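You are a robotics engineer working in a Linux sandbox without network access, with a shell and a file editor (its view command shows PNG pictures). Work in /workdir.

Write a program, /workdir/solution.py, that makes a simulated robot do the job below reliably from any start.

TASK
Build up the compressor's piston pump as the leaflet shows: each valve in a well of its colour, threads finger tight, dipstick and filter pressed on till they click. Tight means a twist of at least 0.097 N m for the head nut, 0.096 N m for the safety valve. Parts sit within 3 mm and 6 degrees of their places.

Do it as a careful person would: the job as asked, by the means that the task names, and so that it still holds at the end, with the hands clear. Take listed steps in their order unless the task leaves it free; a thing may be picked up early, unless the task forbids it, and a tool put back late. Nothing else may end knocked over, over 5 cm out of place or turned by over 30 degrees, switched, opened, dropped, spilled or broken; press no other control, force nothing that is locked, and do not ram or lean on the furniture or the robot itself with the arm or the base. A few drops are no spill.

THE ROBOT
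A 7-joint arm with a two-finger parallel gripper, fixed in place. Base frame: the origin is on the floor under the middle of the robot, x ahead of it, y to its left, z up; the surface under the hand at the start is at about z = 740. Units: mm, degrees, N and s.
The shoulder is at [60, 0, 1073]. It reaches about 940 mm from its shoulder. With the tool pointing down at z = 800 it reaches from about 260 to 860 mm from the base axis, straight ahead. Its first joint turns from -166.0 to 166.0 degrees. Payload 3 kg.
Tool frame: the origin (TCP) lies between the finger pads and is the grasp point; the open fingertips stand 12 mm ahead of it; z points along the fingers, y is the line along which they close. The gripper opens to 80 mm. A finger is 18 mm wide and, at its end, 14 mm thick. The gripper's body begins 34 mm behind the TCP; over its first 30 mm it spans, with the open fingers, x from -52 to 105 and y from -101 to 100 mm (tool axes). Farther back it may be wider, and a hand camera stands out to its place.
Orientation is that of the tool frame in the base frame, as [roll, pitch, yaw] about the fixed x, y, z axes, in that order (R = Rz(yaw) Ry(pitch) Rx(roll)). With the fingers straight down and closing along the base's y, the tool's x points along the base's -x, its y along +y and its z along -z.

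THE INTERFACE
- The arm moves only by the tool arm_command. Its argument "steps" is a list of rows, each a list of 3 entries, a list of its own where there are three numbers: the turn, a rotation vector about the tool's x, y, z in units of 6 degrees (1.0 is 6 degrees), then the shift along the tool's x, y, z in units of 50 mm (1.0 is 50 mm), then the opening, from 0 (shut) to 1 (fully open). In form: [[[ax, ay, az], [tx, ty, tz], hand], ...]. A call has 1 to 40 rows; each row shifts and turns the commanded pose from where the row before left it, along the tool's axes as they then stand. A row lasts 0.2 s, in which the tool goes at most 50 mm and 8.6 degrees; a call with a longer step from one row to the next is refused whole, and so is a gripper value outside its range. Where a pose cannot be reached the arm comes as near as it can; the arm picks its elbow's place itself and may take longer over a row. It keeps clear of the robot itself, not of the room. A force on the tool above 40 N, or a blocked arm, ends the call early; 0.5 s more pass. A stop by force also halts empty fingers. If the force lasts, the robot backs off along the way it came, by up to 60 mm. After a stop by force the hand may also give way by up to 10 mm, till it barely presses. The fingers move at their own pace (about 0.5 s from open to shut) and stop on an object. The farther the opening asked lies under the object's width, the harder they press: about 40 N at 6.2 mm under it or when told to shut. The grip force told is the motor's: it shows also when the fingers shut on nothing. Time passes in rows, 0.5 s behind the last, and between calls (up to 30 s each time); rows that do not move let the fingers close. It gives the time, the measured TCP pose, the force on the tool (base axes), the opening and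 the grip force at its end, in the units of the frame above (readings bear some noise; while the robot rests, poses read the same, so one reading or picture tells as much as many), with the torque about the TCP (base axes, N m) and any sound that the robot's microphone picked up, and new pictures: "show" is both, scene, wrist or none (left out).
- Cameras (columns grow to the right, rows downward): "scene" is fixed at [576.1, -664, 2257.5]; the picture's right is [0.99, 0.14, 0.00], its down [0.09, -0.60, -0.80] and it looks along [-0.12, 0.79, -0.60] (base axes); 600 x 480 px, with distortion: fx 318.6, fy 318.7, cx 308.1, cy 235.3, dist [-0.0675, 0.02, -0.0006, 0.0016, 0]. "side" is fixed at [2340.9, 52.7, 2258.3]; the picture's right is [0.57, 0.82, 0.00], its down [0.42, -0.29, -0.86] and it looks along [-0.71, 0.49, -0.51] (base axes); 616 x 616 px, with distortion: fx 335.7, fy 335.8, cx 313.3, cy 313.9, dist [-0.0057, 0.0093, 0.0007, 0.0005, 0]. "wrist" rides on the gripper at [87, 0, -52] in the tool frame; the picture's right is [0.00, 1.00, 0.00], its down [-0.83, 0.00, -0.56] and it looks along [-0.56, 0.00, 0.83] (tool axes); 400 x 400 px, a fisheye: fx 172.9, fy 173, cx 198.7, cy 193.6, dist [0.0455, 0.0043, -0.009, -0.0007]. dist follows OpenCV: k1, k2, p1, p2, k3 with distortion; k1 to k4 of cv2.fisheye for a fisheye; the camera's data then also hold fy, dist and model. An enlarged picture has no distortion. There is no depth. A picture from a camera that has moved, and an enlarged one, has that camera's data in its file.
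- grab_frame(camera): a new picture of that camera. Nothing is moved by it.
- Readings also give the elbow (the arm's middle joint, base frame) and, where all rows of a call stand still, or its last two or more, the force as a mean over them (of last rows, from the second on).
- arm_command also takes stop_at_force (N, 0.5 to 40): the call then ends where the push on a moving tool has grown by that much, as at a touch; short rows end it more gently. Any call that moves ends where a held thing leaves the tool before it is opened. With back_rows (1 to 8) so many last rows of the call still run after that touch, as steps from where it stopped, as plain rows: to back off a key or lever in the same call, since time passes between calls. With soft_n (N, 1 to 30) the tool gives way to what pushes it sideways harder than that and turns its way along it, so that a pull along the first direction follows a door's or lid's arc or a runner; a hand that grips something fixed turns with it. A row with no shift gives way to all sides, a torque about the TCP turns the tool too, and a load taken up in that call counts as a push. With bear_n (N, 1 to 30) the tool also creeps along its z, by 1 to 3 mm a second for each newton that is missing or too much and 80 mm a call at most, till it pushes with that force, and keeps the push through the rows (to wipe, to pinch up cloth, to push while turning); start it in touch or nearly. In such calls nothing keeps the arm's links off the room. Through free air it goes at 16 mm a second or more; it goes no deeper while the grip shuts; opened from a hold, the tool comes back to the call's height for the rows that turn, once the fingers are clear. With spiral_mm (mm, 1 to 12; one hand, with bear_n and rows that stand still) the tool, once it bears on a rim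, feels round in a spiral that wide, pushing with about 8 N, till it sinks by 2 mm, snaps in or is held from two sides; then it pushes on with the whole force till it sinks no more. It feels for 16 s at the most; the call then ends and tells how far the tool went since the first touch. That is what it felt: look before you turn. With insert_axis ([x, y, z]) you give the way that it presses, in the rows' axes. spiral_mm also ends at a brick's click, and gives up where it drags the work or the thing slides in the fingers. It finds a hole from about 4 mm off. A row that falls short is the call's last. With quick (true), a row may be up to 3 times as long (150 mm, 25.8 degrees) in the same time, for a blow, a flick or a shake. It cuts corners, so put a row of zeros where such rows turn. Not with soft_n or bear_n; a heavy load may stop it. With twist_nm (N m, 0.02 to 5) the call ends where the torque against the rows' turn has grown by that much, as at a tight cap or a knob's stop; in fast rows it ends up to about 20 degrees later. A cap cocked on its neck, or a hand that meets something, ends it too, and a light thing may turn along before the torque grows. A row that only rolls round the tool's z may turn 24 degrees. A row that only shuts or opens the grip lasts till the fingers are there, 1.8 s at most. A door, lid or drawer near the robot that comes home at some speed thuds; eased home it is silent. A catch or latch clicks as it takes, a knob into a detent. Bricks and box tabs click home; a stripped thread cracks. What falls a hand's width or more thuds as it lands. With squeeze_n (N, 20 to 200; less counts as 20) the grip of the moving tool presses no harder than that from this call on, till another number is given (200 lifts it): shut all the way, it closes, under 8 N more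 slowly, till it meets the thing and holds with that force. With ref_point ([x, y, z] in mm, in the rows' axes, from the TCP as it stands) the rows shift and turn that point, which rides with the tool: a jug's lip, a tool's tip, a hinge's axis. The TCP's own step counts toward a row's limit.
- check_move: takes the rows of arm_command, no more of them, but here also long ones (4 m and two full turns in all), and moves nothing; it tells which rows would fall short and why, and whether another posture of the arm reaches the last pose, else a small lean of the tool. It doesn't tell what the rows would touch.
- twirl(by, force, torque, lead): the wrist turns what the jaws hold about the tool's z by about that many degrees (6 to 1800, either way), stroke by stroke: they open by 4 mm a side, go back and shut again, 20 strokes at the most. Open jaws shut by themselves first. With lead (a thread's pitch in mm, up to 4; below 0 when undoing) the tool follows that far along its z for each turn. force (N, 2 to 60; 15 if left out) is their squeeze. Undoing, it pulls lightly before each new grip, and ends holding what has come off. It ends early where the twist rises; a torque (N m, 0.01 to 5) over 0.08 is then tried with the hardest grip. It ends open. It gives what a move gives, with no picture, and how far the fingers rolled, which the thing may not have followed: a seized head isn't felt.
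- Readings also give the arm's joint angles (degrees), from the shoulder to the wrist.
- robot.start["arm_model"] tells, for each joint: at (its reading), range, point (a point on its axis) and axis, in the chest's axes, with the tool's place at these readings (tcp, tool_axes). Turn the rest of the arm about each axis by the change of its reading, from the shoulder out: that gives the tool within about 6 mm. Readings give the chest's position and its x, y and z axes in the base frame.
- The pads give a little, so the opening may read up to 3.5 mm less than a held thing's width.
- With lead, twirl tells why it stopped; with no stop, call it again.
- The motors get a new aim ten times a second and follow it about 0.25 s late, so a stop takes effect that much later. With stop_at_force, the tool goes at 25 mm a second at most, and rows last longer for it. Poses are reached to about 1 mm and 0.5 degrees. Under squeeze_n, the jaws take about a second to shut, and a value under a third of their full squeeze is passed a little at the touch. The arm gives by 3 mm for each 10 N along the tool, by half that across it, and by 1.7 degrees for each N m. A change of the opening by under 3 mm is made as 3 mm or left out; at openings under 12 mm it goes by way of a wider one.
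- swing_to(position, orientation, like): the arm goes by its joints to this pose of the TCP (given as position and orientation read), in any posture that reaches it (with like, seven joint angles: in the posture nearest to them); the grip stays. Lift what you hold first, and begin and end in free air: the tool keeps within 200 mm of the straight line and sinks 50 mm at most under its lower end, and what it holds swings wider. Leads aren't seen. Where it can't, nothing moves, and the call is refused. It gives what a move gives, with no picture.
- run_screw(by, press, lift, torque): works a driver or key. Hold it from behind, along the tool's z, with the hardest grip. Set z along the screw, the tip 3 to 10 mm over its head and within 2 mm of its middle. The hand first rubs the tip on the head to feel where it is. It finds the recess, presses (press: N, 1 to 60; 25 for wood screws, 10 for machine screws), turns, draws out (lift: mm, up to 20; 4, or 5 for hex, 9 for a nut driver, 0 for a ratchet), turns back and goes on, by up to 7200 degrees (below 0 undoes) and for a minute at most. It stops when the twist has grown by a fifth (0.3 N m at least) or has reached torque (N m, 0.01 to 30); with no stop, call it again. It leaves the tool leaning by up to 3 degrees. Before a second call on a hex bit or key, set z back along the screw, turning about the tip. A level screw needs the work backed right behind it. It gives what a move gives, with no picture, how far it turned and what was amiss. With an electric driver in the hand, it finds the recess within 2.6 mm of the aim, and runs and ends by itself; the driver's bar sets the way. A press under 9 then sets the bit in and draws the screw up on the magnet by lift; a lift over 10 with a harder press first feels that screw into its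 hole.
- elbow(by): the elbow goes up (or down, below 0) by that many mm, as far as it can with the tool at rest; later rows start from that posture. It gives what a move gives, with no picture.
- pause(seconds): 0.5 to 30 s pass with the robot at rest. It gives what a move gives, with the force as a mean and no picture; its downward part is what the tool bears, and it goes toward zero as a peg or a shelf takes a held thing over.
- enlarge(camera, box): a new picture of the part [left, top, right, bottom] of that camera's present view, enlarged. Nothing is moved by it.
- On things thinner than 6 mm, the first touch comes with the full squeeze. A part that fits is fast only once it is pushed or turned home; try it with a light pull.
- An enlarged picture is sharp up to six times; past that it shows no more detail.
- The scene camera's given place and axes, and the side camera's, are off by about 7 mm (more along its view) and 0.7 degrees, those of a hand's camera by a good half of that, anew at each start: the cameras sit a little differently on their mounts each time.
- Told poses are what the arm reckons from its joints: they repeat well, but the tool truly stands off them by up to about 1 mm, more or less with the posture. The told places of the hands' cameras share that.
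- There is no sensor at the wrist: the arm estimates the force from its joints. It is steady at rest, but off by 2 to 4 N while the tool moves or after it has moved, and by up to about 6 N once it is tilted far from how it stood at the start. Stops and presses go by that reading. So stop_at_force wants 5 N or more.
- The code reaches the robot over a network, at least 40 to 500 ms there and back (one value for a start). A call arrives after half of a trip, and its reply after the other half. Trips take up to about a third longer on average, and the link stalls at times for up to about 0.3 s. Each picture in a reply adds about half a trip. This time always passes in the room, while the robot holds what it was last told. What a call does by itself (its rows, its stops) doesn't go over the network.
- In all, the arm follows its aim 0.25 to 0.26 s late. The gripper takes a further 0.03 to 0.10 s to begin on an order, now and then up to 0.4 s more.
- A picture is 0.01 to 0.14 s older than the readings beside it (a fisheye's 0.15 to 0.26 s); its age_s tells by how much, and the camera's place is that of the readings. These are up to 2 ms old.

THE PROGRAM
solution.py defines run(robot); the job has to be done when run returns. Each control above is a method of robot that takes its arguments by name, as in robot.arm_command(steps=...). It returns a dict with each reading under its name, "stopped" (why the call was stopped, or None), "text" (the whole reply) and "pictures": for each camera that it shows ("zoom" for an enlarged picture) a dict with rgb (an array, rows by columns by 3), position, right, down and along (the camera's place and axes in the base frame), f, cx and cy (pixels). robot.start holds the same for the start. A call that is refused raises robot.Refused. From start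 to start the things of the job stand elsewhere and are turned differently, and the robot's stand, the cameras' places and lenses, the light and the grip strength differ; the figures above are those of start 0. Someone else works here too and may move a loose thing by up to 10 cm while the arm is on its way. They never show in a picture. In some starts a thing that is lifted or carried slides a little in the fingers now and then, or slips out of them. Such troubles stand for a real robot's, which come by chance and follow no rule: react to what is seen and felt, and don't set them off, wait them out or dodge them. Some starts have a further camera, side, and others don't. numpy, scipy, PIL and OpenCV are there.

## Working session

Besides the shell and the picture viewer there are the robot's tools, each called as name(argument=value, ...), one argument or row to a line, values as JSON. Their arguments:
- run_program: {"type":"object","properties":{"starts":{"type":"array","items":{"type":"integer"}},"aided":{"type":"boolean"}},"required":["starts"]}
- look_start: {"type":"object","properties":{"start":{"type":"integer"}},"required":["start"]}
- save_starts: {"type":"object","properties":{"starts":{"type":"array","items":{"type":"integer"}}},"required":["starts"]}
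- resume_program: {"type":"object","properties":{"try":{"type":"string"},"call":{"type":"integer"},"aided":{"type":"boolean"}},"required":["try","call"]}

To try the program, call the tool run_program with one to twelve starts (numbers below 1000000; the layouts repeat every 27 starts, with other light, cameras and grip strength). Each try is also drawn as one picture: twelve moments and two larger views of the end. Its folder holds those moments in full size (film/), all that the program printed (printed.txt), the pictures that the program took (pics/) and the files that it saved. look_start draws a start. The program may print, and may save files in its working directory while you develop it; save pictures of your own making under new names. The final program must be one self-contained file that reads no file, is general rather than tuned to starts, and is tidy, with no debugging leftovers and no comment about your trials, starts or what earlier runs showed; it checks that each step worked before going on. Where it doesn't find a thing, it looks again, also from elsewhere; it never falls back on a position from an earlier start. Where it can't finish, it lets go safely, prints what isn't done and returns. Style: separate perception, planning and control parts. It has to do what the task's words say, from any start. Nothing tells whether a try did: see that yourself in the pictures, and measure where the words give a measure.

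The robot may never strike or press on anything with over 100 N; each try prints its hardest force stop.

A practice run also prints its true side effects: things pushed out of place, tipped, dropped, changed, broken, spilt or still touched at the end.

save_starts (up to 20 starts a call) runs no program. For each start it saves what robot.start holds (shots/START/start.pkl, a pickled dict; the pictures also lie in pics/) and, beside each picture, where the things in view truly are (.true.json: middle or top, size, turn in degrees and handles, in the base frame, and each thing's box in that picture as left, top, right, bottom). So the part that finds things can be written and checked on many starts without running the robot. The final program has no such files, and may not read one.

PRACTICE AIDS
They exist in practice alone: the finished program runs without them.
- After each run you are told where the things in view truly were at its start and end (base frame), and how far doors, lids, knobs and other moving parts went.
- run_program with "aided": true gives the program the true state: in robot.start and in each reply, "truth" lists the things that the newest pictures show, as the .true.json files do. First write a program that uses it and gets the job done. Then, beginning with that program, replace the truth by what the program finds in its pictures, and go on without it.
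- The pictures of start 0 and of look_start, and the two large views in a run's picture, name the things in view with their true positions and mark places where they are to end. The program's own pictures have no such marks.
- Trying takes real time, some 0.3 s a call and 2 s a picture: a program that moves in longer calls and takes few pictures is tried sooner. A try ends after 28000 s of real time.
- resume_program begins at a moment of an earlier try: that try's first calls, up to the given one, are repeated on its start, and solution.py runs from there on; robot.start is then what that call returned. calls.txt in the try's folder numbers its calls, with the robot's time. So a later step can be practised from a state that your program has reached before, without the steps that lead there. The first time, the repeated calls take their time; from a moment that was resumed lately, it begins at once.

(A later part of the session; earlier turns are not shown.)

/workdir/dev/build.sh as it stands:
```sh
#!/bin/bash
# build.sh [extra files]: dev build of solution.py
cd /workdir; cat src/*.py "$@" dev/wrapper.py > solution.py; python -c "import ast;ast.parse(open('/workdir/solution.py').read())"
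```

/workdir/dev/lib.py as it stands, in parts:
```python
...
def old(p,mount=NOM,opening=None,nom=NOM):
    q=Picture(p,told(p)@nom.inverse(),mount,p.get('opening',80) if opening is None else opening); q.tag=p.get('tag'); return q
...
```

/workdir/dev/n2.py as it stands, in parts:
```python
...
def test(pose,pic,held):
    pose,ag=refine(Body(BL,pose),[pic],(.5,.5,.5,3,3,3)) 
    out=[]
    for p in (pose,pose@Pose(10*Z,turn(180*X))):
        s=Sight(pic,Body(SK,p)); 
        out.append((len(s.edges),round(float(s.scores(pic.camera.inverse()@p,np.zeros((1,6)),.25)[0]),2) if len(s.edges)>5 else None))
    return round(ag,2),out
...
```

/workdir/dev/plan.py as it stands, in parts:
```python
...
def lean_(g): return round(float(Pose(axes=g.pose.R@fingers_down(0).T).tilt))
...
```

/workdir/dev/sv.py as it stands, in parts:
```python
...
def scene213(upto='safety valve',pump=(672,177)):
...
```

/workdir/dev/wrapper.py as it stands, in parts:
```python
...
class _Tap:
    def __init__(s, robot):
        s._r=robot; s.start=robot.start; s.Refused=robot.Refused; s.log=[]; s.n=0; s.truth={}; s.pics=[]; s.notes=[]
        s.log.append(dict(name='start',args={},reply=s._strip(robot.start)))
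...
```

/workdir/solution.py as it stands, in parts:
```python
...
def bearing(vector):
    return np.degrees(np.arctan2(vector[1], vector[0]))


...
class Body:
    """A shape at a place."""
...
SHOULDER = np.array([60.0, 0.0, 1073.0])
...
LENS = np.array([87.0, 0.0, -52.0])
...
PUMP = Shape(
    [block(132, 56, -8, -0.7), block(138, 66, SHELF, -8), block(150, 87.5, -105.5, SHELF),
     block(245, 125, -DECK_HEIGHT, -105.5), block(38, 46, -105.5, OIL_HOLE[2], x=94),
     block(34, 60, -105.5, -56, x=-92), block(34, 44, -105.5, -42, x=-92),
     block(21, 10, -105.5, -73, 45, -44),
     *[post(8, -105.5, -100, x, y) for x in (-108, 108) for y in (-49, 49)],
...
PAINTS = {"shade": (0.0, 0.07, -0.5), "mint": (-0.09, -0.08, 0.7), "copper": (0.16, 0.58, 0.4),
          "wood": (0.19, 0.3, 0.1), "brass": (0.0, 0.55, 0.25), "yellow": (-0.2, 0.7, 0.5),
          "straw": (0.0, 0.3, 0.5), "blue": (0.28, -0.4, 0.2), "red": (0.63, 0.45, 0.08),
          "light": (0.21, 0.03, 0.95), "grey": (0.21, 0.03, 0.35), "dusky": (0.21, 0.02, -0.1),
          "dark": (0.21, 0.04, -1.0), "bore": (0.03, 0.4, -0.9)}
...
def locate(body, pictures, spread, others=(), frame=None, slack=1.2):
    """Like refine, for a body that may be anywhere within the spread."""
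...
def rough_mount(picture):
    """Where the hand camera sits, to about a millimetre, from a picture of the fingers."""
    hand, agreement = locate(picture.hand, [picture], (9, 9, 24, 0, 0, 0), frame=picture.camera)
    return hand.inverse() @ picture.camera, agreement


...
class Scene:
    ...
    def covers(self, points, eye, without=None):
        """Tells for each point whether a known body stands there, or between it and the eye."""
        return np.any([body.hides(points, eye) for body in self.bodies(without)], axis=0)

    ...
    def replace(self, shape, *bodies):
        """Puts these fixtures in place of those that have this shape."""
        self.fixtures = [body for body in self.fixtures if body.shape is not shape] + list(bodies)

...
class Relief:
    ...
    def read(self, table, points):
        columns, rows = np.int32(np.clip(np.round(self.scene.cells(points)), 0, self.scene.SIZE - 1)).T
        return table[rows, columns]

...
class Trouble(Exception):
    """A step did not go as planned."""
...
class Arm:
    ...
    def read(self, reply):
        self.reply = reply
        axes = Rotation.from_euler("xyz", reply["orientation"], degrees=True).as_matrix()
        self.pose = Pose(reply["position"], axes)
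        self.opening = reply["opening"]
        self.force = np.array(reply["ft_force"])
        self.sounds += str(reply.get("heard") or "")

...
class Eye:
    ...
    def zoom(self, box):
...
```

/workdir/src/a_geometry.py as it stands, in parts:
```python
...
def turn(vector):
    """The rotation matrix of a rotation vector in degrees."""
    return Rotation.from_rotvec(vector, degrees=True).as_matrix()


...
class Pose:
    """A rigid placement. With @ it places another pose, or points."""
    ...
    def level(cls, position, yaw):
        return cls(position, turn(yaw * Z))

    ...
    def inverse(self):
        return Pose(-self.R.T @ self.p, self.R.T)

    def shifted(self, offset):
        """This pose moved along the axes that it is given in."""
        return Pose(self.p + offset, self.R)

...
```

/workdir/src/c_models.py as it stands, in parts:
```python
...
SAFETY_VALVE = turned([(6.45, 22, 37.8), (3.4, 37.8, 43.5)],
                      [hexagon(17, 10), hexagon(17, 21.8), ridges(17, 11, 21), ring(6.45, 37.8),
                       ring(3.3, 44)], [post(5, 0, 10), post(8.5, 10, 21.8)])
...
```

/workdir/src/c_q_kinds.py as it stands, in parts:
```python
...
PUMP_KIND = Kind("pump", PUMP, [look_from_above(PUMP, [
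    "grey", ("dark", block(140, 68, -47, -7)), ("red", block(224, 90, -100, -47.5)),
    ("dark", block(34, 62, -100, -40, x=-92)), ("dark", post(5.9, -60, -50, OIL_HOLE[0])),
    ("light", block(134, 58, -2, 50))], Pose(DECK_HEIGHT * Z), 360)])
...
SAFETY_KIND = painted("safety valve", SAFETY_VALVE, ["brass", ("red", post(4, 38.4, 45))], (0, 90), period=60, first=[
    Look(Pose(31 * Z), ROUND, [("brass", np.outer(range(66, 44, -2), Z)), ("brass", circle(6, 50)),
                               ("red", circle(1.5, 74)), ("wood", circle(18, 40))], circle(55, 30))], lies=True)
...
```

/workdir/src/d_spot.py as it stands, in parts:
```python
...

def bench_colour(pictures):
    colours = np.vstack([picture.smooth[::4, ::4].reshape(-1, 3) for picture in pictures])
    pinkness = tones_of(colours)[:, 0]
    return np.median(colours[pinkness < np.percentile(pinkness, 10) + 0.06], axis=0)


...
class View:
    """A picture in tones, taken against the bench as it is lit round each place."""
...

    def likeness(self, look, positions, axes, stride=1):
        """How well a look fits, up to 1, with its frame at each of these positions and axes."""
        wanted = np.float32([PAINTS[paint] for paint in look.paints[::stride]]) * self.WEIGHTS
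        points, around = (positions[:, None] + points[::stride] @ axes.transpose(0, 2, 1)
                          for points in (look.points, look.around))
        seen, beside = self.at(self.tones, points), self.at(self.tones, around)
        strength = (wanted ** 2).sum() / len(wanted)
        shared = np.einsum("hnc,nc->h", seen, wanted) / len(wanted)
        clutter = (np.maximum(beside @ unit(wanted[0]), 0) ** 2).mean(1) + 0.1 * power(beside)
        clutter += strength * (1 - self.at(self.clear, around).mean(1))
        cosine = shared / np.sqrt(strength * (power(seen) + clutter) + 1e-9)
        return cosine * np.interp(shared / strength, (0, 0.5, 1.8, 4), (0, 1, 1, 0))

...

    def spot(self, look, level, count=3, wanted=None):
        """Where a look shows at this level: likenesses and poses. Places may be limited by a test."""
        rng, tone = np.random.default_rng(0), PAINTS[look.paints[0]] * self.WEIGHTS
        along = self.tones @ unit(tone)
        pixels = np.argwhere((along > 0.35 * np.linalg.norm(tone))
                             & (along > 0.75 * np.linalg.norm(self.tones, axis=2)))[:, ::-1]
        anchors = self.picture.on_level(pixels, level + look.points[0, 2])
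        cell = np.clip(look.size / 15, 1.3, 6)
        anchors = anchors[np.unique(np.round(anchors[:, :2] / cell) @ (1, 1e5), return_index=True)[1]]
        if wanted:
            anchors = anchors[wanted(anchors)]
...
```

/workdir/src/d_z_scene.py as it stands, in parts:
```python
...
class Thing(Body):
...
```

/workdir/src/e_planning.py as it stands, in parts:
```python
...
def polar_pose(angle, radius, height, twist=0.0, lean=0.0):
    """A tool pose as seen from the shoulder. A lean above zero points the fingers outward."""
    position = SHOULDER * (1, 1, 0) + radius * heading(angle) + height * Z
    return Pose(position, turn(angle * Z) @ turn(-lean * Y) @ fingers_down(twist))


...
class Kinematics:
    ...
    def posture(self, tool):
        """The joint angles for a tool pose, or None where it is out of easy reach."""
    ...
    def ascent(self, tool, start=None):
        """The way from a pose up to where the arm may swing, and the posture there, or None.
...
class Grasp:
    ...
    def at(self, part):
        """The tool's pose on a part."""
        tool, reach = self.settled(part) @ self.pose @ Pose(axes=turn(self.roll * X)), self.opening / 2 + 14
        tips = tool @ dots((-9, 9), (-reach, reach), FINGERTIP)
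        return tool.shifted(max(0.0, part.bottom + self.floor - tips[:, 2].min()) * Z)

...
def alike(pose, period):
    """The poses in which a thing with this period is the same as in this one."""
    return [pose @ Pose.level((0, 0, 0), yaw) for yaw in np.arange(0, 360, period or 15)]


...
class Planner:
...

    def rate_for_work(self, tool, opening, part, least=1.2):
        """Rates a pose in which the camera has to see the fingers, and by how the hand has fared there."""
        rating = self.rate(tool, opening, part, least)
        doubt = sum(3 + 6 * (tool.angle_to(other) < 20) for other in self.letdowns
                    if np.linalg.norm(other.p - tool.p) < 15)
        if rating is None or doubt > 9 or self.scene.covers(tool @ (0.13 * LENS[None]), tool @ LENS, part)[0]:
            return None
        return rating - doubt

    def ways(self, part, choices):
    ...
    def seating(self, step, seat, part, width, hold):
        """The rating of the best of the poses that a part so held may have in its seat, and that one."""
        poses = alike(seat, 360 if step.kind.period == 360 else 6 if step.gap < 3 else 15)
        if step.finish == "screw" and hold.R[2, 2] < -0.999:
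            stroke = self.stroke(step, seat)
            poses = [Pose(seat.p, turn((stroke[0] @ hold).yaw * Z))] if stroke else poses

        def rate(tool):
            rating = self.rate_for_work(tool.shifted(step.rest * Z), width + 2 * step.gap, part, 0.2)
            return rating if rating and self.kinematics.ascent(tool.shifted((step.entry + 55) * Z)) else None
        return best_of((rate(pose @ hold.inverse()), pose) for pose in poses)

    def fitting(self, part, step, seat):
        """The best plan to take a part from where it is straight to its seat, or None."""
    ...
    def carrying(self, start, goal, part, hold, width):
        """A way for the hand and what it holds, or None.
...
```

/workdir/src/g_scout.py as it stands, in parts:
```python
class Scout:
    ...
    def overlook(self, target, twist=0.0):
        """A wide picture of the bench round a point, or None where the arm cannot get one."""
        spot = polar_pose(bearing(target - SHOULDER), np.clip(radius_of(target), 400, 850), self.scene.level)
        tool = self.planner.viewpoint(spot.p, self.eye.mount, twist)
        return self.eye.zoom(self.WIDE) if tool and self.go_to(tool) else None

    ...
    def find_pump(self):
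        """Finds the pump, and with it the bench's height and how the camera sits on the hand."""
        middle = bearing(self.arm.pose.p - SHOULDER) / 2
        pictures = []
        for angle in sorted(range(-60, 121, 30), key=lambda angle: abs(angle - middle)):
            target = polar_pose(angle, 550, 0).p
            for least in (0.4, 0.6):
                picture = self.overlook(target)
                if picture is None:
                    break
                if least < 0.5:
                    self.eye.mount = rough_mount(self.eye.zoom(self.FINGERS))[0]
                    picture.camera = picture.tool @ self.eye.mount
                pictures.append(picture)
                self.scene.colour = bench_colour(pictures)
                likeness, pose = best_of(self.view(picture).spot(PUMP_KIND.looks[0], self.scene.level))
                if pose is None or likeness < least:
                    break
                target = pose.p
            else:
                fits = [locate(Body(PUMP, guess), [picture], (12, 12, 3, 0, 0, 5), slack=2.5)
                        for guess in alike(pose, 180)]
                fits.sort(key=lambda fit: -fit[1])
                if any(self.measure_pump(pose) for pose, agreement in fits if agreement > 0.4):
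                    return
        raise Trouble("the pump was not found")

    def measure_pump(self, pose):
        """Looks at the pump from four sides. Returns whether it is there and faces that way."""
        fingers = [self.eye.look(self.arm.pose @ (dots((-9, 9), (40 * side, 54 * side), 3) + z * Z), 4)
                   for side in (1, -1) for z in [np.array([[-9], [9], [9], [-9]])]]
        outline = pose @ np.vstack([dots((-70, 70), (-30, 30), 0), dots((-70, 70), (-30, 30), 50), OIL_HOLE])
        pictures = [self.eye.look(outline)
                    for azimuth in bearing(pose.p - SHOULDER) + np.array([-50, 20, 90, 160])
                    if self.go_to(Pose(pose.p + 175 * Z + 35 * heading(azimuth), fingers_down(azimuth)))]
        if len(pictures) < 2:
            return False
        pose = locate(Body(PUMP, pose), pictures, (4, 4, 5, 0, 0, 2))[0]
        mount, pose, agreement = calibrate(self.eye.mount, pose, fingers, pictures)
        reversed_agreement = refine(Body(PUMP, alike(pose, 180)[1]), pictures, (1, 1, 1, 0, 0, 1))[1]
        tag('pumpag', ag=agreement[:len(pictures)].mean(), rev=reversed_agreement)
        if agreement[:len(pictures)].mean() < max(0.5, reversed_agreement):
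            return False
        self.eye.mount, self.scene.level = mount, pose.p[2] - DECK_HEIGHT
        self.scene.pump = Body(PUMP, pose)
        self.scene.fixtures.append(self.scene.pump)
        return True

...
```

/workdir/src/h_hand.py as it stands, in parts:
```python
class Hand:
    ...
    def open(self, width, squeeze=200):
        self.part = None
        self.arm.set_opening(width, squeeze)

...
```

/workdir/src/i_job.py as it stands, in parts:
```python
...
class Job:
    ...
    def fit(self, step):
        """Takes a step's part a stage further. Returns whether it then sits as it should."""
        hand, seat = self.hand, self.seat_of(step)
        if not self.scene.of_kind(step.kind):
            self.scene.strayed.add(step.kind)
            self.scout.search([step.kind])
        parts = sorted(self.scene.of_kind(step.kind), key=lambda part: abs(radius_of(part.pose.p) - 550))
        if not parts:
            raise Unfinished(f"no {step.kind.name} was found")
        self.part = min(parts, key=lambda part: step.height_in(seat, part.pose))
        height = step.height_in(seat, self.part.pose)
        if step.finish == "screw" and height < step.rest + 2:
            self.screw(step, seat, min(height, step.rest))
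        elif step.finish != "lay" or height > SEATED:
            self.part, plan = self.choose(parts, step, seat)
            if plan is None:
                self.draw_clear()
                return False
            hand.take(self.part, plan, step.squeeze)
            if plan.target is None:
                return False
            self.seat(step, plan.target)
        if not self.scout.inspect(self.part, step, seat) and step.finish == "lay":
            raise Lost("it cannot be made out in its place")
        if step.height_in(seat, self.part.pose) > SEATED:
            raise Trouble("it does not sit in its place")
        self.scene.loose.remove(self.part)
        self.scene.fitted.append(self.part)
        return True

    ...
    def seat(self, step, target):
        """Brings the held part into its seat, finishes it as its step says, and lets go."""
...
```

```bash
cd /workdir/dev && cat > sv2.py <<'E'
from sv import *
rng=np.random.default_rng(0)
sc,pl,step=scene213(); seat=sc.pump.pose@Pose(step.seat)
for pos in ((470,390),(561,407)):
  for yaw in range(0,360,30):
    part=Thing(SAFETY_VALVE,Pose.level((*pos,740),yaw)@SAFETY_KIND.looks[2].resting,SAFETY_KIND); sc.loose.append(part)
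    plan=pl.fitting(part,step,seat); out=''
    if plan:
        g=plan.grasp; part.pose=plan.source; hold0=g.hold(part)
        for k in range(6):
            hold=Pose(rng.normal(0,1,3)*(1,0,1)*(k>0),turn(rng.normal(0,3)*Y*(k>0)))@hold0
            goal=plan.target.shifted((step.entry+10)*Z)@hold.inverse()
            c=pl.carrying(g.at(part).shifted(12*Z),goal,part,hold,g.width) is not None; a=pl.kinematics.ascent(goal.shifted(45*Z)) is not None
            out+=' '+'-C'[c]+'-A'[a]
        print(pos,yaw,lean_(g),goal.R[:,2],pl.kinematics.posture(goal),out,flush=True)
    else: print(pos,yaw,None)
    sc.loose.remove(part)
E
time python3 sv2.py
```

```text
(470, 390) 0 81 [ 0.7   0.7  -0.14] [   5.21   22.87    0.    126.39  132.66   59.47 -157.68]  CA CA CA CA CA CA
(470, 390) 30 81 [ 0.71  0.71 -0.05] [   4.06   24.14    0.    127.37  134.26   65.94 -159.98]  CA CA CA CA CA CA
(470, 390) 60 81 [ 0.7   0.7  -0.12] [   4.96   22.99    0.    126.67  132.99   60.76 -158.13]  CA CA CA CA CA CA
(470, 390) 90 81 [ 0.7  0.7 -0.1] [   4.7    23.42    0.    126.84  133.4    62.24 -158.75]  -A -A CA -A -A -A
(470, 390) 120 81 [ 0.7  0.7 -0.1] [   4.61   23.25    0.    127.02  133.46   62.65 -158.79]  -A -A -A -A -A -A
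(470, 390) 150 81 [ 0.7   0.7  -0.14] [   5.12   22.72    0.    126.57  132.62   59.62 -157.7 ]  -A -A -A -A -A -A
(470, 390) 180 81 [ 0.69  0.69 -0.23] [   6.48   21.21    0.    125.42  129.99   52.19 -154.31]  -A -A -A -A -A -A
(470, 390) 210 81 [-0.5   0.86 -0.09] [ -4.33  59.42   0.    65.35  64.5  114.26  48.11]  CA CA CA CA CA CA
(470, 390) 240 81 [-0.49  0.85 -0.19] [ -3.79  56.36   0.    67.65  60.66 110.43  47.34]  CA CA CA CA CA CA
(470, 390) 270 81 [-0.5   0.86 -0.1 ] [ -4.18  58.73   0.    66.02  64.2  113.82  48.02]  CA CA CA CA CA CA
(470, 390) 300 81 [-0.5   0.86 -0.14] [ -4.07  57.79   0.    66.55  62.52 112.32  47.7 ]  CA CA CA CA CA CA
(470, 390) 330 81 [ 0.69  0.69 -0.21] [   6.08   22.17    0.    125.59  130.96   54.4  -155.67]  CA CA CA CA CA CA
(561, 407) 0 81 [ 0.7   0.7  -0.18] [   5.73   22.14    0.    126.02  131.58   56.28 -156.33]  CA CA CA CA CA CA
(561, 407) 30 81 [ 0.7   0.7  -0.17] [   5.61   22.1     0.    126.18  131.69   56.75 -156.49]  CA CA CA CA CA CA
(561, 407) 60 81 [ 0.7  0.7 -0.1] [   4.68   23.31    0.    126.92  133.32   62.12 -158.69]  CA CA CA CA CA CA
(561, 407) 90 81 [ 0.7   0.7  -0.15] [   5.36   22.81    0.    126.23  132.41   58.63 -157.4 ]  CA CA CA CA CA CA
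(561, 407) 120 81 [ 0.7  0.7 -0.1] [   4.72   23.79    0.    126.66  133.64   62.7  -158.97]  CA CA CA CA CA CA
(561, 407) 150 81 [ 0.69  0.69 -0.2 ] [   5.89   21.45    0.    126.11  130.8    54.64 -155.49]  CA CA CA CA CA CA
(561, 407) 180 81 [ 0.69  0.69 -0.2 ] [   6.01   21.8     0.    125.78  131.05   54.79 -155.62]  -A CA -A -A -A CA
(561, 407) 210 81 [-0.49  0.85 -0.18] [ -3.56  56.17   0.    68.29  60.92 110.25  47.11]  CA CA CA CA CA CA
(561, 407) 240 81 [-0.5   0.86 -0.12] [ -4.17  58.61   0.    66.    63.27 113.05  47.77]  CA CA CA CA CA CA
(561, 407) 270 81 [-0.49  0.85 -0.17] [ -4.06  57.25   0.    66.66  61.15 111.23  47.55]  CA CA CA CA CA CA
(561, 407) 300 81 [-0.5   0.86 -0.13] [ -4.27  58.49   0.    65.75  62.79 112.84  47.87]  CA CA CA CA CA CA
(561, 407) 330 81 [ 0.7   0.7  -0.09] [   4.67   23.56    0.    126.8   133.69   62.99 -158.95]  CA CA CA CA CA CA
real	3m49.191s
user	3m48.944s
sys	0m0.524s
```

```bash
cd /workdir/dev && cat > fp.py <<'E'
from lib import *
import json
from PIL import Image
def load(f):
    d=json.load(open(f[:-4]+'.json')); d['rgb']=np.array(Image.open(f).convert('RGB')); return old(d)
if __name__=='__main__':
    print(PUMP_KIND.looks[0].paints[0],PUMP_KIND.looks[0].points[0])
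    P=[load(f'/workdir/runs/052_start218/pics/{n:03d}_zoom.png') for n in (2,6,8,12,14,18,20,24,27,30,40,43)]
    for k,p in enumerate(P):
        for col in (bench_colour(P[:k+1]),bench_colour([p])):
            v=View(p,col,740); print(k,p.camera.p.round(),col.round(),[(round(float(l),2),q.p[:2].round().tolist(),round(q.yaw)) for l,q in v.spot(PUMP_KIND.looks[0],740)])
E
python3 fp.py
```

```text
red [100.  -10.   55.3]
0 [ 534.  274. 1131.] [ 83. 103.  88.] [(0.7, [438.0, 104.0], -45), (0.66, [314.0, 278.0], 117), (0.49, [548.0, 329.0], 89)]
0 [ 534.  274. 1131.] [ 83. 103.  88.] [(0.7, [438.0, 104.0], -45), (0.66, [314.0, 278.0], 117), (0.49, [548.0, 329.0], 89)]
1 [ 443.  107. 1136.] [ 85. 106.  91.] [(0.68, [338.0, 204.0], 136), (0.66, [446.0, 88.0], -42), (0.66, [485.0, -23.0], -130)]
1 [ 443.  107. 1136.] [ 89. 111.  95.] [(0.68, [322.0, 201.0], 134), (0.67, [421.0, 116.0], -44), (0.66, [473.0, -14.0], -135)]
2 [ 330.  477. 1136.] [ 87. 109.  93.] [(0.7, [153.0, 387.0], 134), (0.68, [309.0, 266.0], -30), (0.62, [507.0, 471.0], 131)]
2 [ 330.  477. 1136.] [ 97. 121. 103.] [(0.74, [491.0, 488.0], -47), (0.69, [139.0, 401.0], 134), (0.67, [313.0, 264.0], -29)]
3 [ 143.  395. 1137.] [ 89. 111.  95.] [(0.67, [208.0, 234.0], 50), (0.66, [35.0, 421.0], -134), (0.66, [164.0, 371.0], -46)]
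3 [ 143.  395. 1137.] [ 99. 124. 106.] [(0.66, [234.0, 287.0], -43), (0.66, [-17.0, 344.0], 74), (0.66, [117.0, 415.0], -48)]
4 [ 607.    3. 1137.] [ 91. 113.  97.] [(0.67, [572.0, -112.0], -135), (0.66, [472.0, 109.0], 151), (0.65, [464.0, -92.0], -58)]
4 [ 607.    3. 1137.] [ 95. 118. 102.] [(0.67, [567.0, -108.0], -136), (0.66, [475.0, 112.0], 153), (0.64, [473.0, -166.0], -18)]
5 [ 568. -110. 1137.] [ 92. 114.  98.] [(0.69, [564.0, -34.0], 137), (0.68, [424.0, 17.0], 42), (0.66, [604.0, -159.0], -137)]
5 [ 568. -110. 1137.] [ 95. 118. 103.] [(0.67, [422.0, 20.0], 44), (0.66, [552.0, -27.0], -45), (0.66, [604.0, -163.0], -135)]
6 [  56.  547. 1136.] [ 93. 116. 100.] [(0.67, [-12.0, 549.0], -46), (0.67, [148.0, 391.0], -44), (0.65, [-55.0, 424.0], 145)]
6 [  56.  547. 1136.] [108. 134. 116.] [(0.66, [-15.0, 558.0], -45), (0.66, [148.0, 391.0], -43), (0.64, [-79.0, 461.0], 156)]
7 [  -4.  541. 1136.] [ 93. 116. 100.] [(0.68, [-40.0, 570.0], 137), (0.66, [-136.0, 387.0], 98), (0.66, [116.0, 420.0], -46)]
7 [  -4.  541. 1136.] [ 92. 115.  99.] [(0.67, [-40.0, 570.0], -42), (0.67, [104.0, 430.0], -46), (0.66, [-138.0, 387.0], 99)]
8 [ 537. -270. 1137.] [ 93. 116.  99.] [(0.65, [467.0, -328.0], -60), (0.63, [370.0, -384.0], -28), (0.63, [657.0, -354.0], -139)]
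8 [ 537. -270. 1137.] [160. 149. 140.] []
9 [ 484. -320. 1137.] [ 93. 116.  99.] [(0.65, [430.0, -366.0], -56), (0.64, [263.0, -310.0], -116), (0.64, [337.0, -432.0], -45)]
9 [ 484. -320. 1137.] [164. 153. 144.] []
10 [ 336. -472. 1136.] [ 93. 116.  99.] [(0.65, [309.0, -478.0], -69), (0.65, [152.0, -357.0], -158), (0.63, [376.0, -327.0], 6)]
10 [ 336. -472. 1136.] [171. 159. 150.] []
11 [ 265. -462. 1136.] [ 93. 116.  99.] [(0.64, [276.0, -465.0], -59), (0.64, [86.0, -333.0], -162), (0.64, [190.0, -542.0], -38)]
11 [ 265. -462. 1136.] [161. 150. 140.] []
```

```bash
cd /workdir/dev && cat > fp2.py <<'E'
from fp import *
import re
look=PUMP_KIND.looks[0]
for d in sorted(glob.glob('/workdir/runs/05[12]_start*')):
    fs=sorted(glob.glob(d+'/pics/*_zoom.png'),key=lambda f:int(re.findall(r'(\d+)_zoom',f)[0]))
    out=[]
    for f in (fs[0],fs[2]) if '218' not in d else (fs[0],fs[2],fs[3],fs[5],fs[6]):
        p=load(f); v=View(p,bench_colour([p]),740)
        red=lambda pts: v.at(v.tones,pts[None])[0,:,0]>0.9
        fm=lambda L:' '.join(f'{l:.2f}({q.p[0]:.0f},{q.p[1]:.0f})' for l,q in L)
        out.append(f'{p.focal:.0f} '+fm(v.spot(look,740,2))+' => '+fm(v.spot(look,740,2,red)))
    print(d[-3:],' | '.join(out),flush=True)
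E
time python3 fp2.py
```

```text
200 275 0.76(498,416) 0.62(446,70) => 0.76(497,416) 0.52(628,294) | 275 0.91(496,421) 0.46(425,297) => 0.91(496,421) 0.49(610,516)
201 275 0.62(442,75) 0.51(503,406) => 0.51(504,407) 0.49(341,396) | 275 0.66(432,-35) 0.60(349,-120) => 
202 275 0.68(442,109) 0.60(314,281) => 0.58(524,354) 0.47(561,471) | 275 0.65(454,4) 0.64(346,203) => 
203 275 0.91(500,202) 0.59(374,233) => 0.91(500,202) 0.50(400,234) | 275 0.93(501,202) 0.66(350,207) => 0.93(500,202) 0.66(369,214)
204 275 0.66(536,-138) 0.49(435,62) => 0.49(426,62) | 275 0.64(413,-21) 0.64(531,-232) => 0.46(391,39)
205 275 0.69(570,-93) 0.59(447,100) => 0.60(622,-104) 0.55(526,-7) | 275 0.67(563,-99) 0.67(452,21) => 0.59(524,-32) 0.57(612,-115)
206 275 0.78(498,420) 0.61(432,84) => 0.78(497,420) 0.58(628,294) | 275 0.92(496,424) 0.53(588,540) => 0.92(496,424) 0.52(594,536)
207 275 0.70(423,429) 0.61(447,73) => 0.70(422,429) 0.57(556,309) | 275 0.94(418,428) 0.53(576,309) => 0.94(418,428) 0.53(580,312)
208 275 0.94(567,282) 0.57(442,70) => 0.94(567,283) 0.51(471,168) | 275 0.94(566,282) 0.55(464,67) => 0.94(566,282) 0.51(475,160)
209 275 0.60(429,80) 0.52(494,393) => 0.52(493,392) 0.50(370,376) | 275 0.64(380,-75) 0.51(247,199) => 
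210 275 0.68(494,-125) 0.63(629,-142) =>  | 275 0.66(416,-181) 0.64(318,-261) => 
211 275 0.65(535,-129) 0.50(638,-165) => 0.44(460,66) | 275 0.63(394,12) 0.62(505,-196) => 0.42(486,14)
212 275 0.66(475,-146) 0.62(583,-124) => 0.57(421,80) | 275 0.67(475,-166) 0.64(363,-246) => 
213 275 0.68(595,-234) 0.67(505,-126) => 0.46(586,-165) | 275 0.67(567,-178) 0.65(589,-286) => 0.51(610,-178) 0.36(506,-13)
214 275 0.61(425,93) =>  | 275 0.65(370,-45) 0.59(469,-45) => 
215 275 0.65(514,-116) 0.53(689,-78) => 0.49(426,82) | 275 0.62(410,-204) 0.62(388,15) => 
216 275 0.65(530,-133) 0.51(625,-171) =>  | 275 0.62(513,-207) 0.62(420,-4) => 
217 275 0.67(528,-134) => 0.57(563,-117) | 275 0.65(525,-232) 0.64(407,-14) => 0.53(557,-134)
218 275 0.70(438,104) 0.66(314,278) => 0.56(494,493) 0.50(540,329) | 275 0.68(322,201) 0.66(473,-14) => 0.37(404,235) | 275 0.74(491,488) 0.69(139,401) => 0.72(493,489) 0.54(385,276) | 275 0.66(-17,344) 0.66(117,415) =>  | 275 0.67(567,-108) 0.66(475,112) => 
219 275 0.71(423,418) 0.65(497,259) => 0.71(423,418) 0.65(497,262) | 275 0.92(421,421) 0.66(463,259) => 0.92(421,422) 0.66(469,259)
220 275 0.63(571,-109) 0.61(464,113) =>  | 275 0.68(570,-31) 0.65(490,47) => 
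221 275 0.94(563,283) 0.60(441,67) => 0.94(562,283) 0.54(434,93) | 275 0.95(563,284) 0.57(460,73) => 0.95(563,284) 0.54(711,153)
222 275 0.65(460,80) 0.49(534,429) => 0.50(345,321) 0.50(493,412) | 275 0.64(341,196) 0.63(433,105) => 0.43(360,270)
223 275 0.88(426,354) 0.52(508,203) => 0.88(426,354) 0.52(508,203) | 275 0.95(425,354) 0.53(512,477) => 0.95(425,354) 0.48(336,512)
real	0m9.643s
user	0m9.302s
sys	0m1.111s
```

```bash
cd /workdir && grep -n "bench_colour" src/*.py && python3 - <<'E'
def sub(f,a,b):
    s=open(f).read(); assert s.count(a)==1,(f,a,s.count(a)); open(f,'w').write(s.replace(a,b))
s=open('src/g_scout.py').read()
i=s.index('        middle = bearing(self.arm.pose.p - SHOULDER) / 2'); j=s.index('    def measure_pump')
s=s[:i]+'''        middle = bearing(self.arm.pose.p - SHOULDER) / 2
        angles = sorted(range(-60, 121, 20), key=lambda angle: abs(angle - middle))
        for radius, angle in itertools.product((600, 790, 430), angles):
            picture = self.overlook(polar_pose(angle, radius, 0).p)
            if picture is None:
                continue
            self.eye.mount = rough_mount(self.eye.zoom(self.FINGERS))[0]
            picture.camera = picture.tool @ self.eye.mount
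            if any(map(self.close_in_on_pump, self.pump_poses(picture, 0.4))):
                return
        raise Trouble("the pump was not found")

    def pump_poses(self, picture, least):
        """The poses that the pump may have, by the red of its crankcase; the likeliest first."""
        self.scene.colour = bench_colour(picture)
        view = self.view(picture)
        found = view.spot(PUMP_KIND.looks[0], self.scene.level, 2, view.is_red)
        return [pose for likeness, pose in found if likeness > least]

    def close_in_on_pump(self, hint):
        """Looks straight down on where the pump seems to be. Returns whether it was measured there."""
        picture = self.overlook(hint.p)
        poses = self.pump_poses(picture, 0.6)[:1] if picture else []
        fits = [locate(Body(PUMP, guess), [picture], (12, 12, 3, 0, 0, 5), slack=2.5)
                for pose in poses for guess in alike(pose, 180)]
        fits.sort(key=lambda fit: -fit[1])
        return any(self.measure_pump(pose) for pose, agreement in fits if agreement > 0.4)

'''+s[j:]
open('src/g_scout.py','w').write(s)
sub('src/d_spot.py','''def bench_colour(pictures):
    colours = np.vstack([picture.smooth[::4, ::4].reshape(-1, 3) for picture in pictures])
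''','''def bench_colour(picture):
    colours = picture.smooth[::4, ::4].reshape(-1, 3)
''')
sub('src/d_spot.py','''    def likeness(self, look, positions, axes, stride=1):''','''    def is_red(self, points):
        return self.at(self.tones, points[None])[0, :, 0] > 0.7 * PAINTS["red"][0] * self.WEIGHTS[0]

    def likeness(self, look, positions, axes, stride=1):''')
sub('src/e_planning.py','''    def rate_for_work(self, tool, opening, part, least=1.2):''','''    def rate_for_work(self, tool, opening, part, least=1.2, patience=9):''')
sub('src/e_planning.py','''        if rating is None or doubt > 9 or self.scene.covers(tool @ (0.13 * LENS[None]), tool @ LENS, part)[0]:
            return None
        return rating - doubt
''','''        if rating is None or doubt > patience:
            return None
        return None if self.scene.covers(tool @ (0.13 * LENS[None]), tool @ LENS, part)[0] else rating - doubt
''')
sub('src/e_planning.py','''hold.R[2, 2] < -0.999:''','''hold.R[2, 2] < -0.995:''')
sub('src/e_planning.py','''width + 2 * step.gap, part, 0.2)
''','''width + 2 * step.gap, part, 0.2, np.inf)
''')
sub('src/i_job.py','''            self.seat(step, plan.target)
''','''            _, target = self.planner.seating(step, seat, self.part, plan.grasp.width, hand.held)
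            self.seat(step, target or plan.target)
''')
E
grep -n "anchors\[wanted" -B8 -A3 src/d_spot.py; awk 'length>115' src/*.py | grep -v "tag("; awk '{print length}' solution.py | sort -n | tail -2
```

```text
src/d_spot.py:9:def bench_colour(pictures):
src/g_scout.py:56:                self.scene.colour = bench_colour(pictures)
70-        rng, tone = np.random.default_rng(0), PAINTS[look.paints[0]] * self.WEIGHTS
71-        along = self.tones @ unit(tone)
72-        pixels = np.argwhere((along > 0.35 * np.linalg.norm(tone))
73-                             & (along > 0.75 * np.linalg.norm(self.tones, axis=2)))[:, ::-1]
74-        anchors = self.picture.on_level(pixels, level + look.points[0, 2])
75-        cell = np.clip(look.size / 15, 1.3, 6)
76-        anchors = anchors[np.unique(np.round(anchors[:, :2] / cell) @ (1, 1e5), return_index=True)[1]]
77-        if wanted:
78:            anchors = anchors[wanted(anchors)]
79-        yaws = np.arange(0, look.period if look.period > 60 else 1, np.clip(1200 / look.size, 3, 20))
80-        anchors = rng.permutation(anchors)[:30000 // len(yaws)]
81-        places = np.vstack([np.c_[(anchors - turn(yaw * Z) @ look.points[0])[:, :2],
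        self.limits = np.repeat([self.half[2], width / 2, (width / 2 + self.half[2] - bevel) / 2 ** 0.5], [1, 3, 6])
SAFETY_KIND = painted("safety valve", SAFETY_VALVE, ["brass", ("red", post(4, 38.4, 45))], (0, 90), period=60, first=[
            if not self.planner.rate(target.shifted(rest * Z) @ self.held.inverse(), self.grasp.width, self.part, -1.5):
118
120
```

```bash
cd /workdir && python3 - <<'E'
def sub(f,a,b):
    s=open(f).read(); assert s.count(a)==1,(f,a,s.count(a)); open(f,'w').write(s.replace(a,b))
sub('src/d_spot.py','''    def is_red(self, points):
        return self.at(self.tones, points[None])[0, :, 0] > 0.7 * PAINTS["red"][0] * self.WEIGHTS[0]

''','')
sub('src/d_spot.py','''    def spot(self, look, level, count=3, wanted=None):
        """Where a look shows at this level: likenesses and poses. Places may be limited by a test."""
''','''    def spot(self, look, level, count=3, wanted=None, vivid=0.35):
        """Where a look shows at this level: likenesses and poses.

        Its first paint has to show at least this vividly, and the places may be limited by a test.
        """
''')
sub('src/d_spot.py','along > 0.35 * np.linalg.norm(tone)','along > vivid * np.linalg.norm(tone)')
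sub('src/g_scout.py','''        view = self.view(picture)
        found = view.spot(PUMP_KIND.looks[0], self.scene.level, 2, view.is_red)
''','''        found = self.view(picture).spot(PUMP_KIND.looks[0], self.scene.level, 2, vivid=0.7)
''')
E
cd dev && cat > fp2.py <<'E'
from fp import *
import re
look=PUMP_KIND.looks[0]
best=[]
for d in sorted(glob.glob('/workdir/runs/0[45]*_start*')):
    fs=sorted(glob.glob(d+'/pics/*_zoom.png'),key=lambda f:int(re.findall(r'(\d+)_zoom',f)[0]))
    rows=[]
    for f in fs[:9] if '218' not in d else fs:
        p=load(f)
        if abs(p.focal-275)>25 or p.camera.p[2]<1100: continue
        v=View(p,bench_colour(p),740)
        a=v.spot(look,740,2); b=v.spot(look,740,2,vivid=0.7)
        rows.append((a[0][0] if a else 0,b[0][0] if b else 0))
    if rows: print(d[-12:],' '.join(f'{a:.2f}/{b:.2f}' for a,b in rows),flush=True)
E
time python3 fp2.py | awk '{m=0;for(i=2;i<=NF;i++){split($i,a,"/"); if(a[1]>m){m=a[1];n=a[2]}} printf "%s %s/%s | ", substr($1,length($1)-2), m, n}'
```

```text
t11 0.96/0.96 | t17 0.94/0.94 | t20 0.96/0.96 | t23 0.94/0.94 | t26 0.95/0.95 | rt3 0.92/0.92 | rt5 0.91/0.91 | rt8 0.96/0.96 | t10 0.96/0.96 | t13 0.92/0.92 | t14 0.95/0.95 | t17 0.94/0.94 | t20 0.96/0.96 | t22 0.91/0.91 | t24 0.94/0.94 | t26 0.95/0.95 | rt3 0.92/0.92 | rt6 0.66/0.00 | rt7 0.93/0.94 | rt8 0.96/0.96 | rt0 0.90/0.90 | t11 0.96/0.96 | t16 0.96/0.96 | rt2 0.95/0.95 | t20 0.96/0.96 | t22 0.91/0.90 | rt7 0.94/0.94 | rt8 0.96/0.96 | t27 0.90/0.90 | t28 0.95/0.95 | t31 0.95/0.95 | t32 0.94/0.94 | t36 0.88/0.88 | t38 0.92/0.95 | t39 0.94/0.93 | t43 0.93/0.93 | t45 0.94/0.94 | t46 0.93/0.93 | t56 0.92/0.92 | t69 0.92/0.92 | t33 0.95/0.95 | t34 0.95/0.95 | t35 0.71/0.71 | t37 0.94/0.94 | t41 0.96/0.96 | t44 0.95/0.95 | t47 0.69/0.00 | t48 0.95/0.95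 | t49 0.91/0.91 | t50 0.90/0.90 | t52 0.94/0.94 | t57 0.94/0.94 | t41 0.96/0.96 | t50 0.89/0.90 | t51 0.96/0.96 | t53 0.95/0.95 | t54 0.95/0.95 | t55 0.96/0.96 | t58 0.96/0.96 | t59 0.96/0.96 | t60 0.95/0.95 | t61 0.90/0.91 | t62 0.71/0.71 | t63 0.89/0.89 | t64 0.95/0.95 | t65 0.94/0.94 | t67 0.93/0.93 | t71 0.94/0.94 | t73 0.92/0.92 | t74 0.95/0.94 | t75 0.96/0.96 | t76 0.92/0.92 | t77 0.95/0.95 | t78 0.96/0.96 | t79 0.94/0.94 | t95 0.95/0.95 | 200 0.91/0.91 | 201 0.93/0.92 | 202 0.93/0.93 | 203 0.93/0.93 | 204 0.91/0.91 | 205 0.93/0.93 | 206 0.92/0.92 | 207 0.94/0.94 | 208 0.94/0.94 | 209 0.96/0.96 | 210 0.68/0.00 | 211 0.92/0.92 | 212 0.69/0.55 | 213 0.94/0.94 | 214 0.94/0.94 | 215 0.65/0.49 | 216 0.95/0.95 | 217 0.95/0.95 | 218 0.74/0.74 | 219 0.92/0.92 | 220 0.69/0.70 | 221 0.95/0.95 | 222 0.96/0.96 | 223 0.95/0.95 | 
real	1m34.147s
user	1m31.140s
sys	0m8.028s
```

```bash
cd /workdir && dev/build.sh && md5sum solution.py && cd dev && python3 plan.py 0 14
```

```text
80bb05f2096d336d60fda76bd843f44e  solution.py
0 36s (14) [nut r667 6 c0 t0] dipstick:95
14 144s (11) [plate r872 no] [valve r234 24 c0 t0NOWAY] [valve r238 24 c0 t0] dipstick:95 plate:DRAG(r872)12
```

run_program(
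  starts=[213,218],
)

```text
start 213: the program crashed; ended at 35 s after 28 calls; force stops 0; side effects: none; picture: runs/054_start213/film.png
truly, at the start (base frame, mm): copper gasket middle [383.0, 242.0, 755.0], turned -45.0 degrees; valve plate middle [573.0, 413.0, 745.0], turned -160.0 degrees; delivery valve middle [587.0, 103.0, 747.0], turned -41.0 degrees; delivery valve middle [697.0, -84.0, 747.0], turned -13.0 degrees; intake valve middle [821.0, -164.0, 747.0], turned 166.0 degrees; intake valve middle [614.0, 41.0, 747.0], turned 175.0 degrees; head gasket middle [451.0, 310.0, 755.0], turned -45.0 degrees; cylinder head middle [808.0, 2.0, 767.0], turned 157.0 degrees; pleated element middle [932.0, 104.0, 751.0], turned 61.0 degrees; head nut middle [710.0, -29.0, 745.0], turned -20.0 degrees; head nut middle [270.0, 294.0, 745.0], turned -11.0 degrees; head nut middle [614.0, -13.0, 745.0], turned -107.0 degrees; pump dipstick middle [539.0, 22.0, 750.0], turned -82.0 degrees; safety valve middle [311.0, 407.0, 793.0], turned -25.0 degrees; filter base middle [836.0, -243.0, 749.0], turned -62.0 degrees; filter cover middle [917.0, -139.0, 754.0], turned 54.0 degrees
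truly, at the end (base frame, mm): copper gasket middle [383.0, 242.0, 755.0], turned -45.0 degrees; valve plate middle [573.0, 413.0, 745.0], turned -160.0 degrees; delivery valve middle [587.0, 103.0, 747.0], turned -41.0 degrees; delivery valve middle [697.0, -84.0, 747.0], turned -13.0 degrees; intake valve middle [821.0, -164.0, 747.0], turned 166.0 degrees; intake valve middle [614.0, 41.0, 747.0], turned 175.0 degrees; head gasket middle [451.0, 310.0, 755.0], turned -45.0 degrees; cylinder head middle [808.0, 2.0, 767.0], turned 157.0 degrees; pleated element middle [932.0, 104.0, 751.0], turned 61.0 degrees; head nut middle [710.0, -29.0, 745.0], turned -20.0 degrees; head nut middle [614.0, -13.0, 745.0], turned -107.0 degrees; head nut middle [800.0, 273.0, 745.0], turned 2.0 degrees; pump dipstick middle [539.0, 22.0, 750.0], turned -82.0 degrees; safety valve middle [311.0, 407.0, 793.0], turned -25.0 degrees; filter base middle [836.0, -243.0, 749.0], turned -62.0 degrees; filter cover middle [917.0, -139.0, 754.0], turned 54.0 degrees
cpu 3 s, 28 calls
Traceback (most recent call last):
  File "solution.py", line 2550, in run
    try: _run(TAP)
         ~~~~^^^^^
  File "solution.py", line 2513, in run
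    job.run()
    ~~~~~~~^^
  File "solution.py", line 2565, in g
    try: r=f(self,*a,**k)
           ~^^^^^^^^^^^^^
  File "solution.py", line 2339, in run
    self.scout.search(BENCH_KINDS)
    ~~~~~~~~~~~~~~~~~^^^^^^^^^^^^^
  File "solution.py", line 2565, in g
    try: r=f(self,*a,**k)
           ~^^^^^^^^^^^^^
  File "solution.py", line 2061, in search
    look(*arguments)
    ~~~~^^^^^^^^^^^^
  File "solution.py", line 1998, in examine
    self.take_in(fit, thing, view)
    ~~~~~~~~~~~~^^^^^^^^^^^^^^^^^^
  File "solution.py", line 2565, in g
    try: r=f(self,*a,**k)
           ~^^^^^^^^^^^^^
  File "solution.py", line 2031, in take_in
    self.accept(thing, view)
    ~~~~~~~~~~~^^^^^^^^^^^^^
  File "solution.py", line 2569, in g
    after(self,r,_time.process_time()-t,*a,**k); return r
    ~~~~~^^^^^^^^^^^^^^^^^^^^^^^^^^^^^^^^^^^^^^
  File "solution.py", line 2604, in _blk
    b=[o for o in s.scene.fixtures if o.shape is BLOCK]; T=[t for t in getattr(TAP,'last_truth',None) or [] if t['name']=='drilled block']
                                                                       ^^^^^^^^^^^^^^^^^^^^^^^^^^^^^^^^^^^^
TypeError: 'function' object is not iterable

start 218: the program crashed; ended at 30 s after 26 calls; force stops 0; side effects: none; picture: runs/054_start218/film.png
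truly, at the start (base frame, mm): copper gasket middle [223.0, 575.0, 755.0], turned -38.0 degrees; valve plate middle [371.0, 737.0, 745.0], turned -170.0 degrees; delivery valve middle [624.0, 569.0, 747.0], turned -125.0 degrees; delivery valve middle [483.0, 334.0, 747.0], turned 142.0 degrees; intake valve middle [664.0, 322.0, 747.0], turned -16.0 degrees; intake valve middle [763.0, 190.0, 747.0], turned -151.0 degrees; head gasket middle [282.0, 650.0, 755.0], turned -38.0 degrees; cylinder head middle [793.0, 337.0, 767.0], turned 30.0 degrees; pleated element middle [679.0, 162.0, 751.0], turned 74.0 degrees; head nut middle [357.0, 497.0, 745.0], turned 113.0 degrees; head nut middle [562.0, 155.0, 745.0], turned -84.0 degrees; head nut middle [209.0, 469.0, 745.0], turned 46.0 degrees; head nut middle [435.0, 303.0, 745.0], turned 20.0 degrees; pump dipstick middle [403.0, 412.0, 750.0], turned -58.0 degrees; safety valve middle [149.0, 754.0, 793.0], turned -52.0 degrees; filter base middle [706.0, 425.0, 749.0], turned 143.0 degrees
truly, at the end (base frame, mm): copper gasket middle [223.0, 575.0, 755.0], turned -38.0 degrees; valve plate middle [371.0, 737.0, 745.0], turned -170.0 degrees; delivery valve middle [624.0, 569.0, 747.0], turned -125.0 degrees; delivery valve middle [483.0, 334.0, 747.0], turned 142.0 degrees; intake valve middle [664.0, 322.0, 747.0], turned -16.0 degrees; intake valve middle [763.0, 190.0, 747.0], turned -151.0 degrees; head gasket middle [282.0, 650.0, 755.0], turned -38.0 degrees; cylinder head middle [793.0, 337.0, 767.0], turned 30.0 degrees; pleated element middle [679.0, 162.0, 751.0], turned 74.0 degrees; head nut middle [357.0, 497.0, 745.0], turned 113.0 degrees; head nut middle [562.0, 155.0, 745.0], turned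 -84.0 degrees; head nut middle [209.0, 469.0, 745.0], turned 46.0 degrees; head nut middle [435.0, 303.0, 745.0], turned 20.0 degrees; pump dipstick middle [403.0, 412.0, 750.0], turned -58.0 degrees; safety valve middle [149.0, 754.0, 793.0], turned -52.0 degrees; filter base middle [706.0, 425.0, 749.0], turned 143.0 degrees
cpu 4 s, 26 calls
Traceback (most recent call last):
  File "solution.py", line 2550, in run
    try: _run(TAP)
         ~~~~^^^^^
  File "solution.py", line 2513, in run
    job.run()
    ~~~~~~~^^
  File "solution.py", line 2565, in g
    try: r=f(self,*a,**k)
           ~^^^^^^^^^^^^^
  File "solution.py", line 2339, in run
    self.scout.search(BENCH_KINDS)
    ~~~~~~~~~~~~~~~~~^^^^^^^^^^^^^
  File "solution.py", line 2565, in g
    try: r=f(self,*a,**k)
           ~^^^^^^^^^^^^^
  File "solution.py", line 2061, in search
    look(*arguments)
    ~~~~^^^^^^^^^^^^
  File "solution.py", line 1998, in examine
    self.take_in(fit, thing, view)
    ~~~~~~~~~~~~^^^^^^^^^^^^^^^^^^
  File "solution.py", line 2565, in g
    try: r=f(self,*a,**k)
           ~^^^^^^^^^^^^^
  File "solution.py", line 2031, in take_in
    self.accept(thing, view)
    ~~~~~~~~~~~^^^^^^^^^^^^^
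  File "solution.py", line 2569, in g
    after(self,r,_time.process_time()-t,*a,**k); return r
    ~~~~~^^^^^^^^^^^^^^^^^^^^^^^^^^^^^^^^^^^^^^
  File "solution.py", line 2604, in _blk
    b=[o for o in s.scene.fixtures if o.shape is BLOCK]; T=[t for t in getattr(TAP,'last_truth',None) or [] if t['name']=='drilled block']
                                                                       ^^^^^^^^^^^^^^^^^^^^^^^^^^^^^^^^^^^^
TypeError: 'function' object is not iterable
```

```bash
cd /workdir && sed -i 's/s._r=robot; s.start=robot.start;/s._r=robot; s.last_truth=None; s.start=robot.start;/' dev/wrapper.py && dev/build.sh && cat runs/054_start218/diag.txt | head -5 | cut -c1-150;  cat runs/054_start213/diag.txt | head -3 | cut -c1-150
```

```text
[19 24s]     pumpag ag=0.94 rev=0.74
[19 24s] pump True (array([495.25, 494.56, 852.16]), np.float64(-44.9)) mount [ 81.64  -3.08 -48.4 ]
[22 27s]   seen copper gasket 0.93 0.94 [225. 573. 755.]
[23 27s]   seen head nut 0.91 0.79 [210. 467. 745.]
[24 27s]   seen head nut 0.90 0.77 [360. 495. 745.]
[24 27s]     pumpag ag=0.94 rev=0.71
[24 27s] pump True (array([671.86, 177.35, 852.33]), np.float64(-45.0)) mount [ 87.3    2.69 -53.82]
[27 33s]   seen copper gasket 0.94 0.95 [383. 241. 755.]
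```

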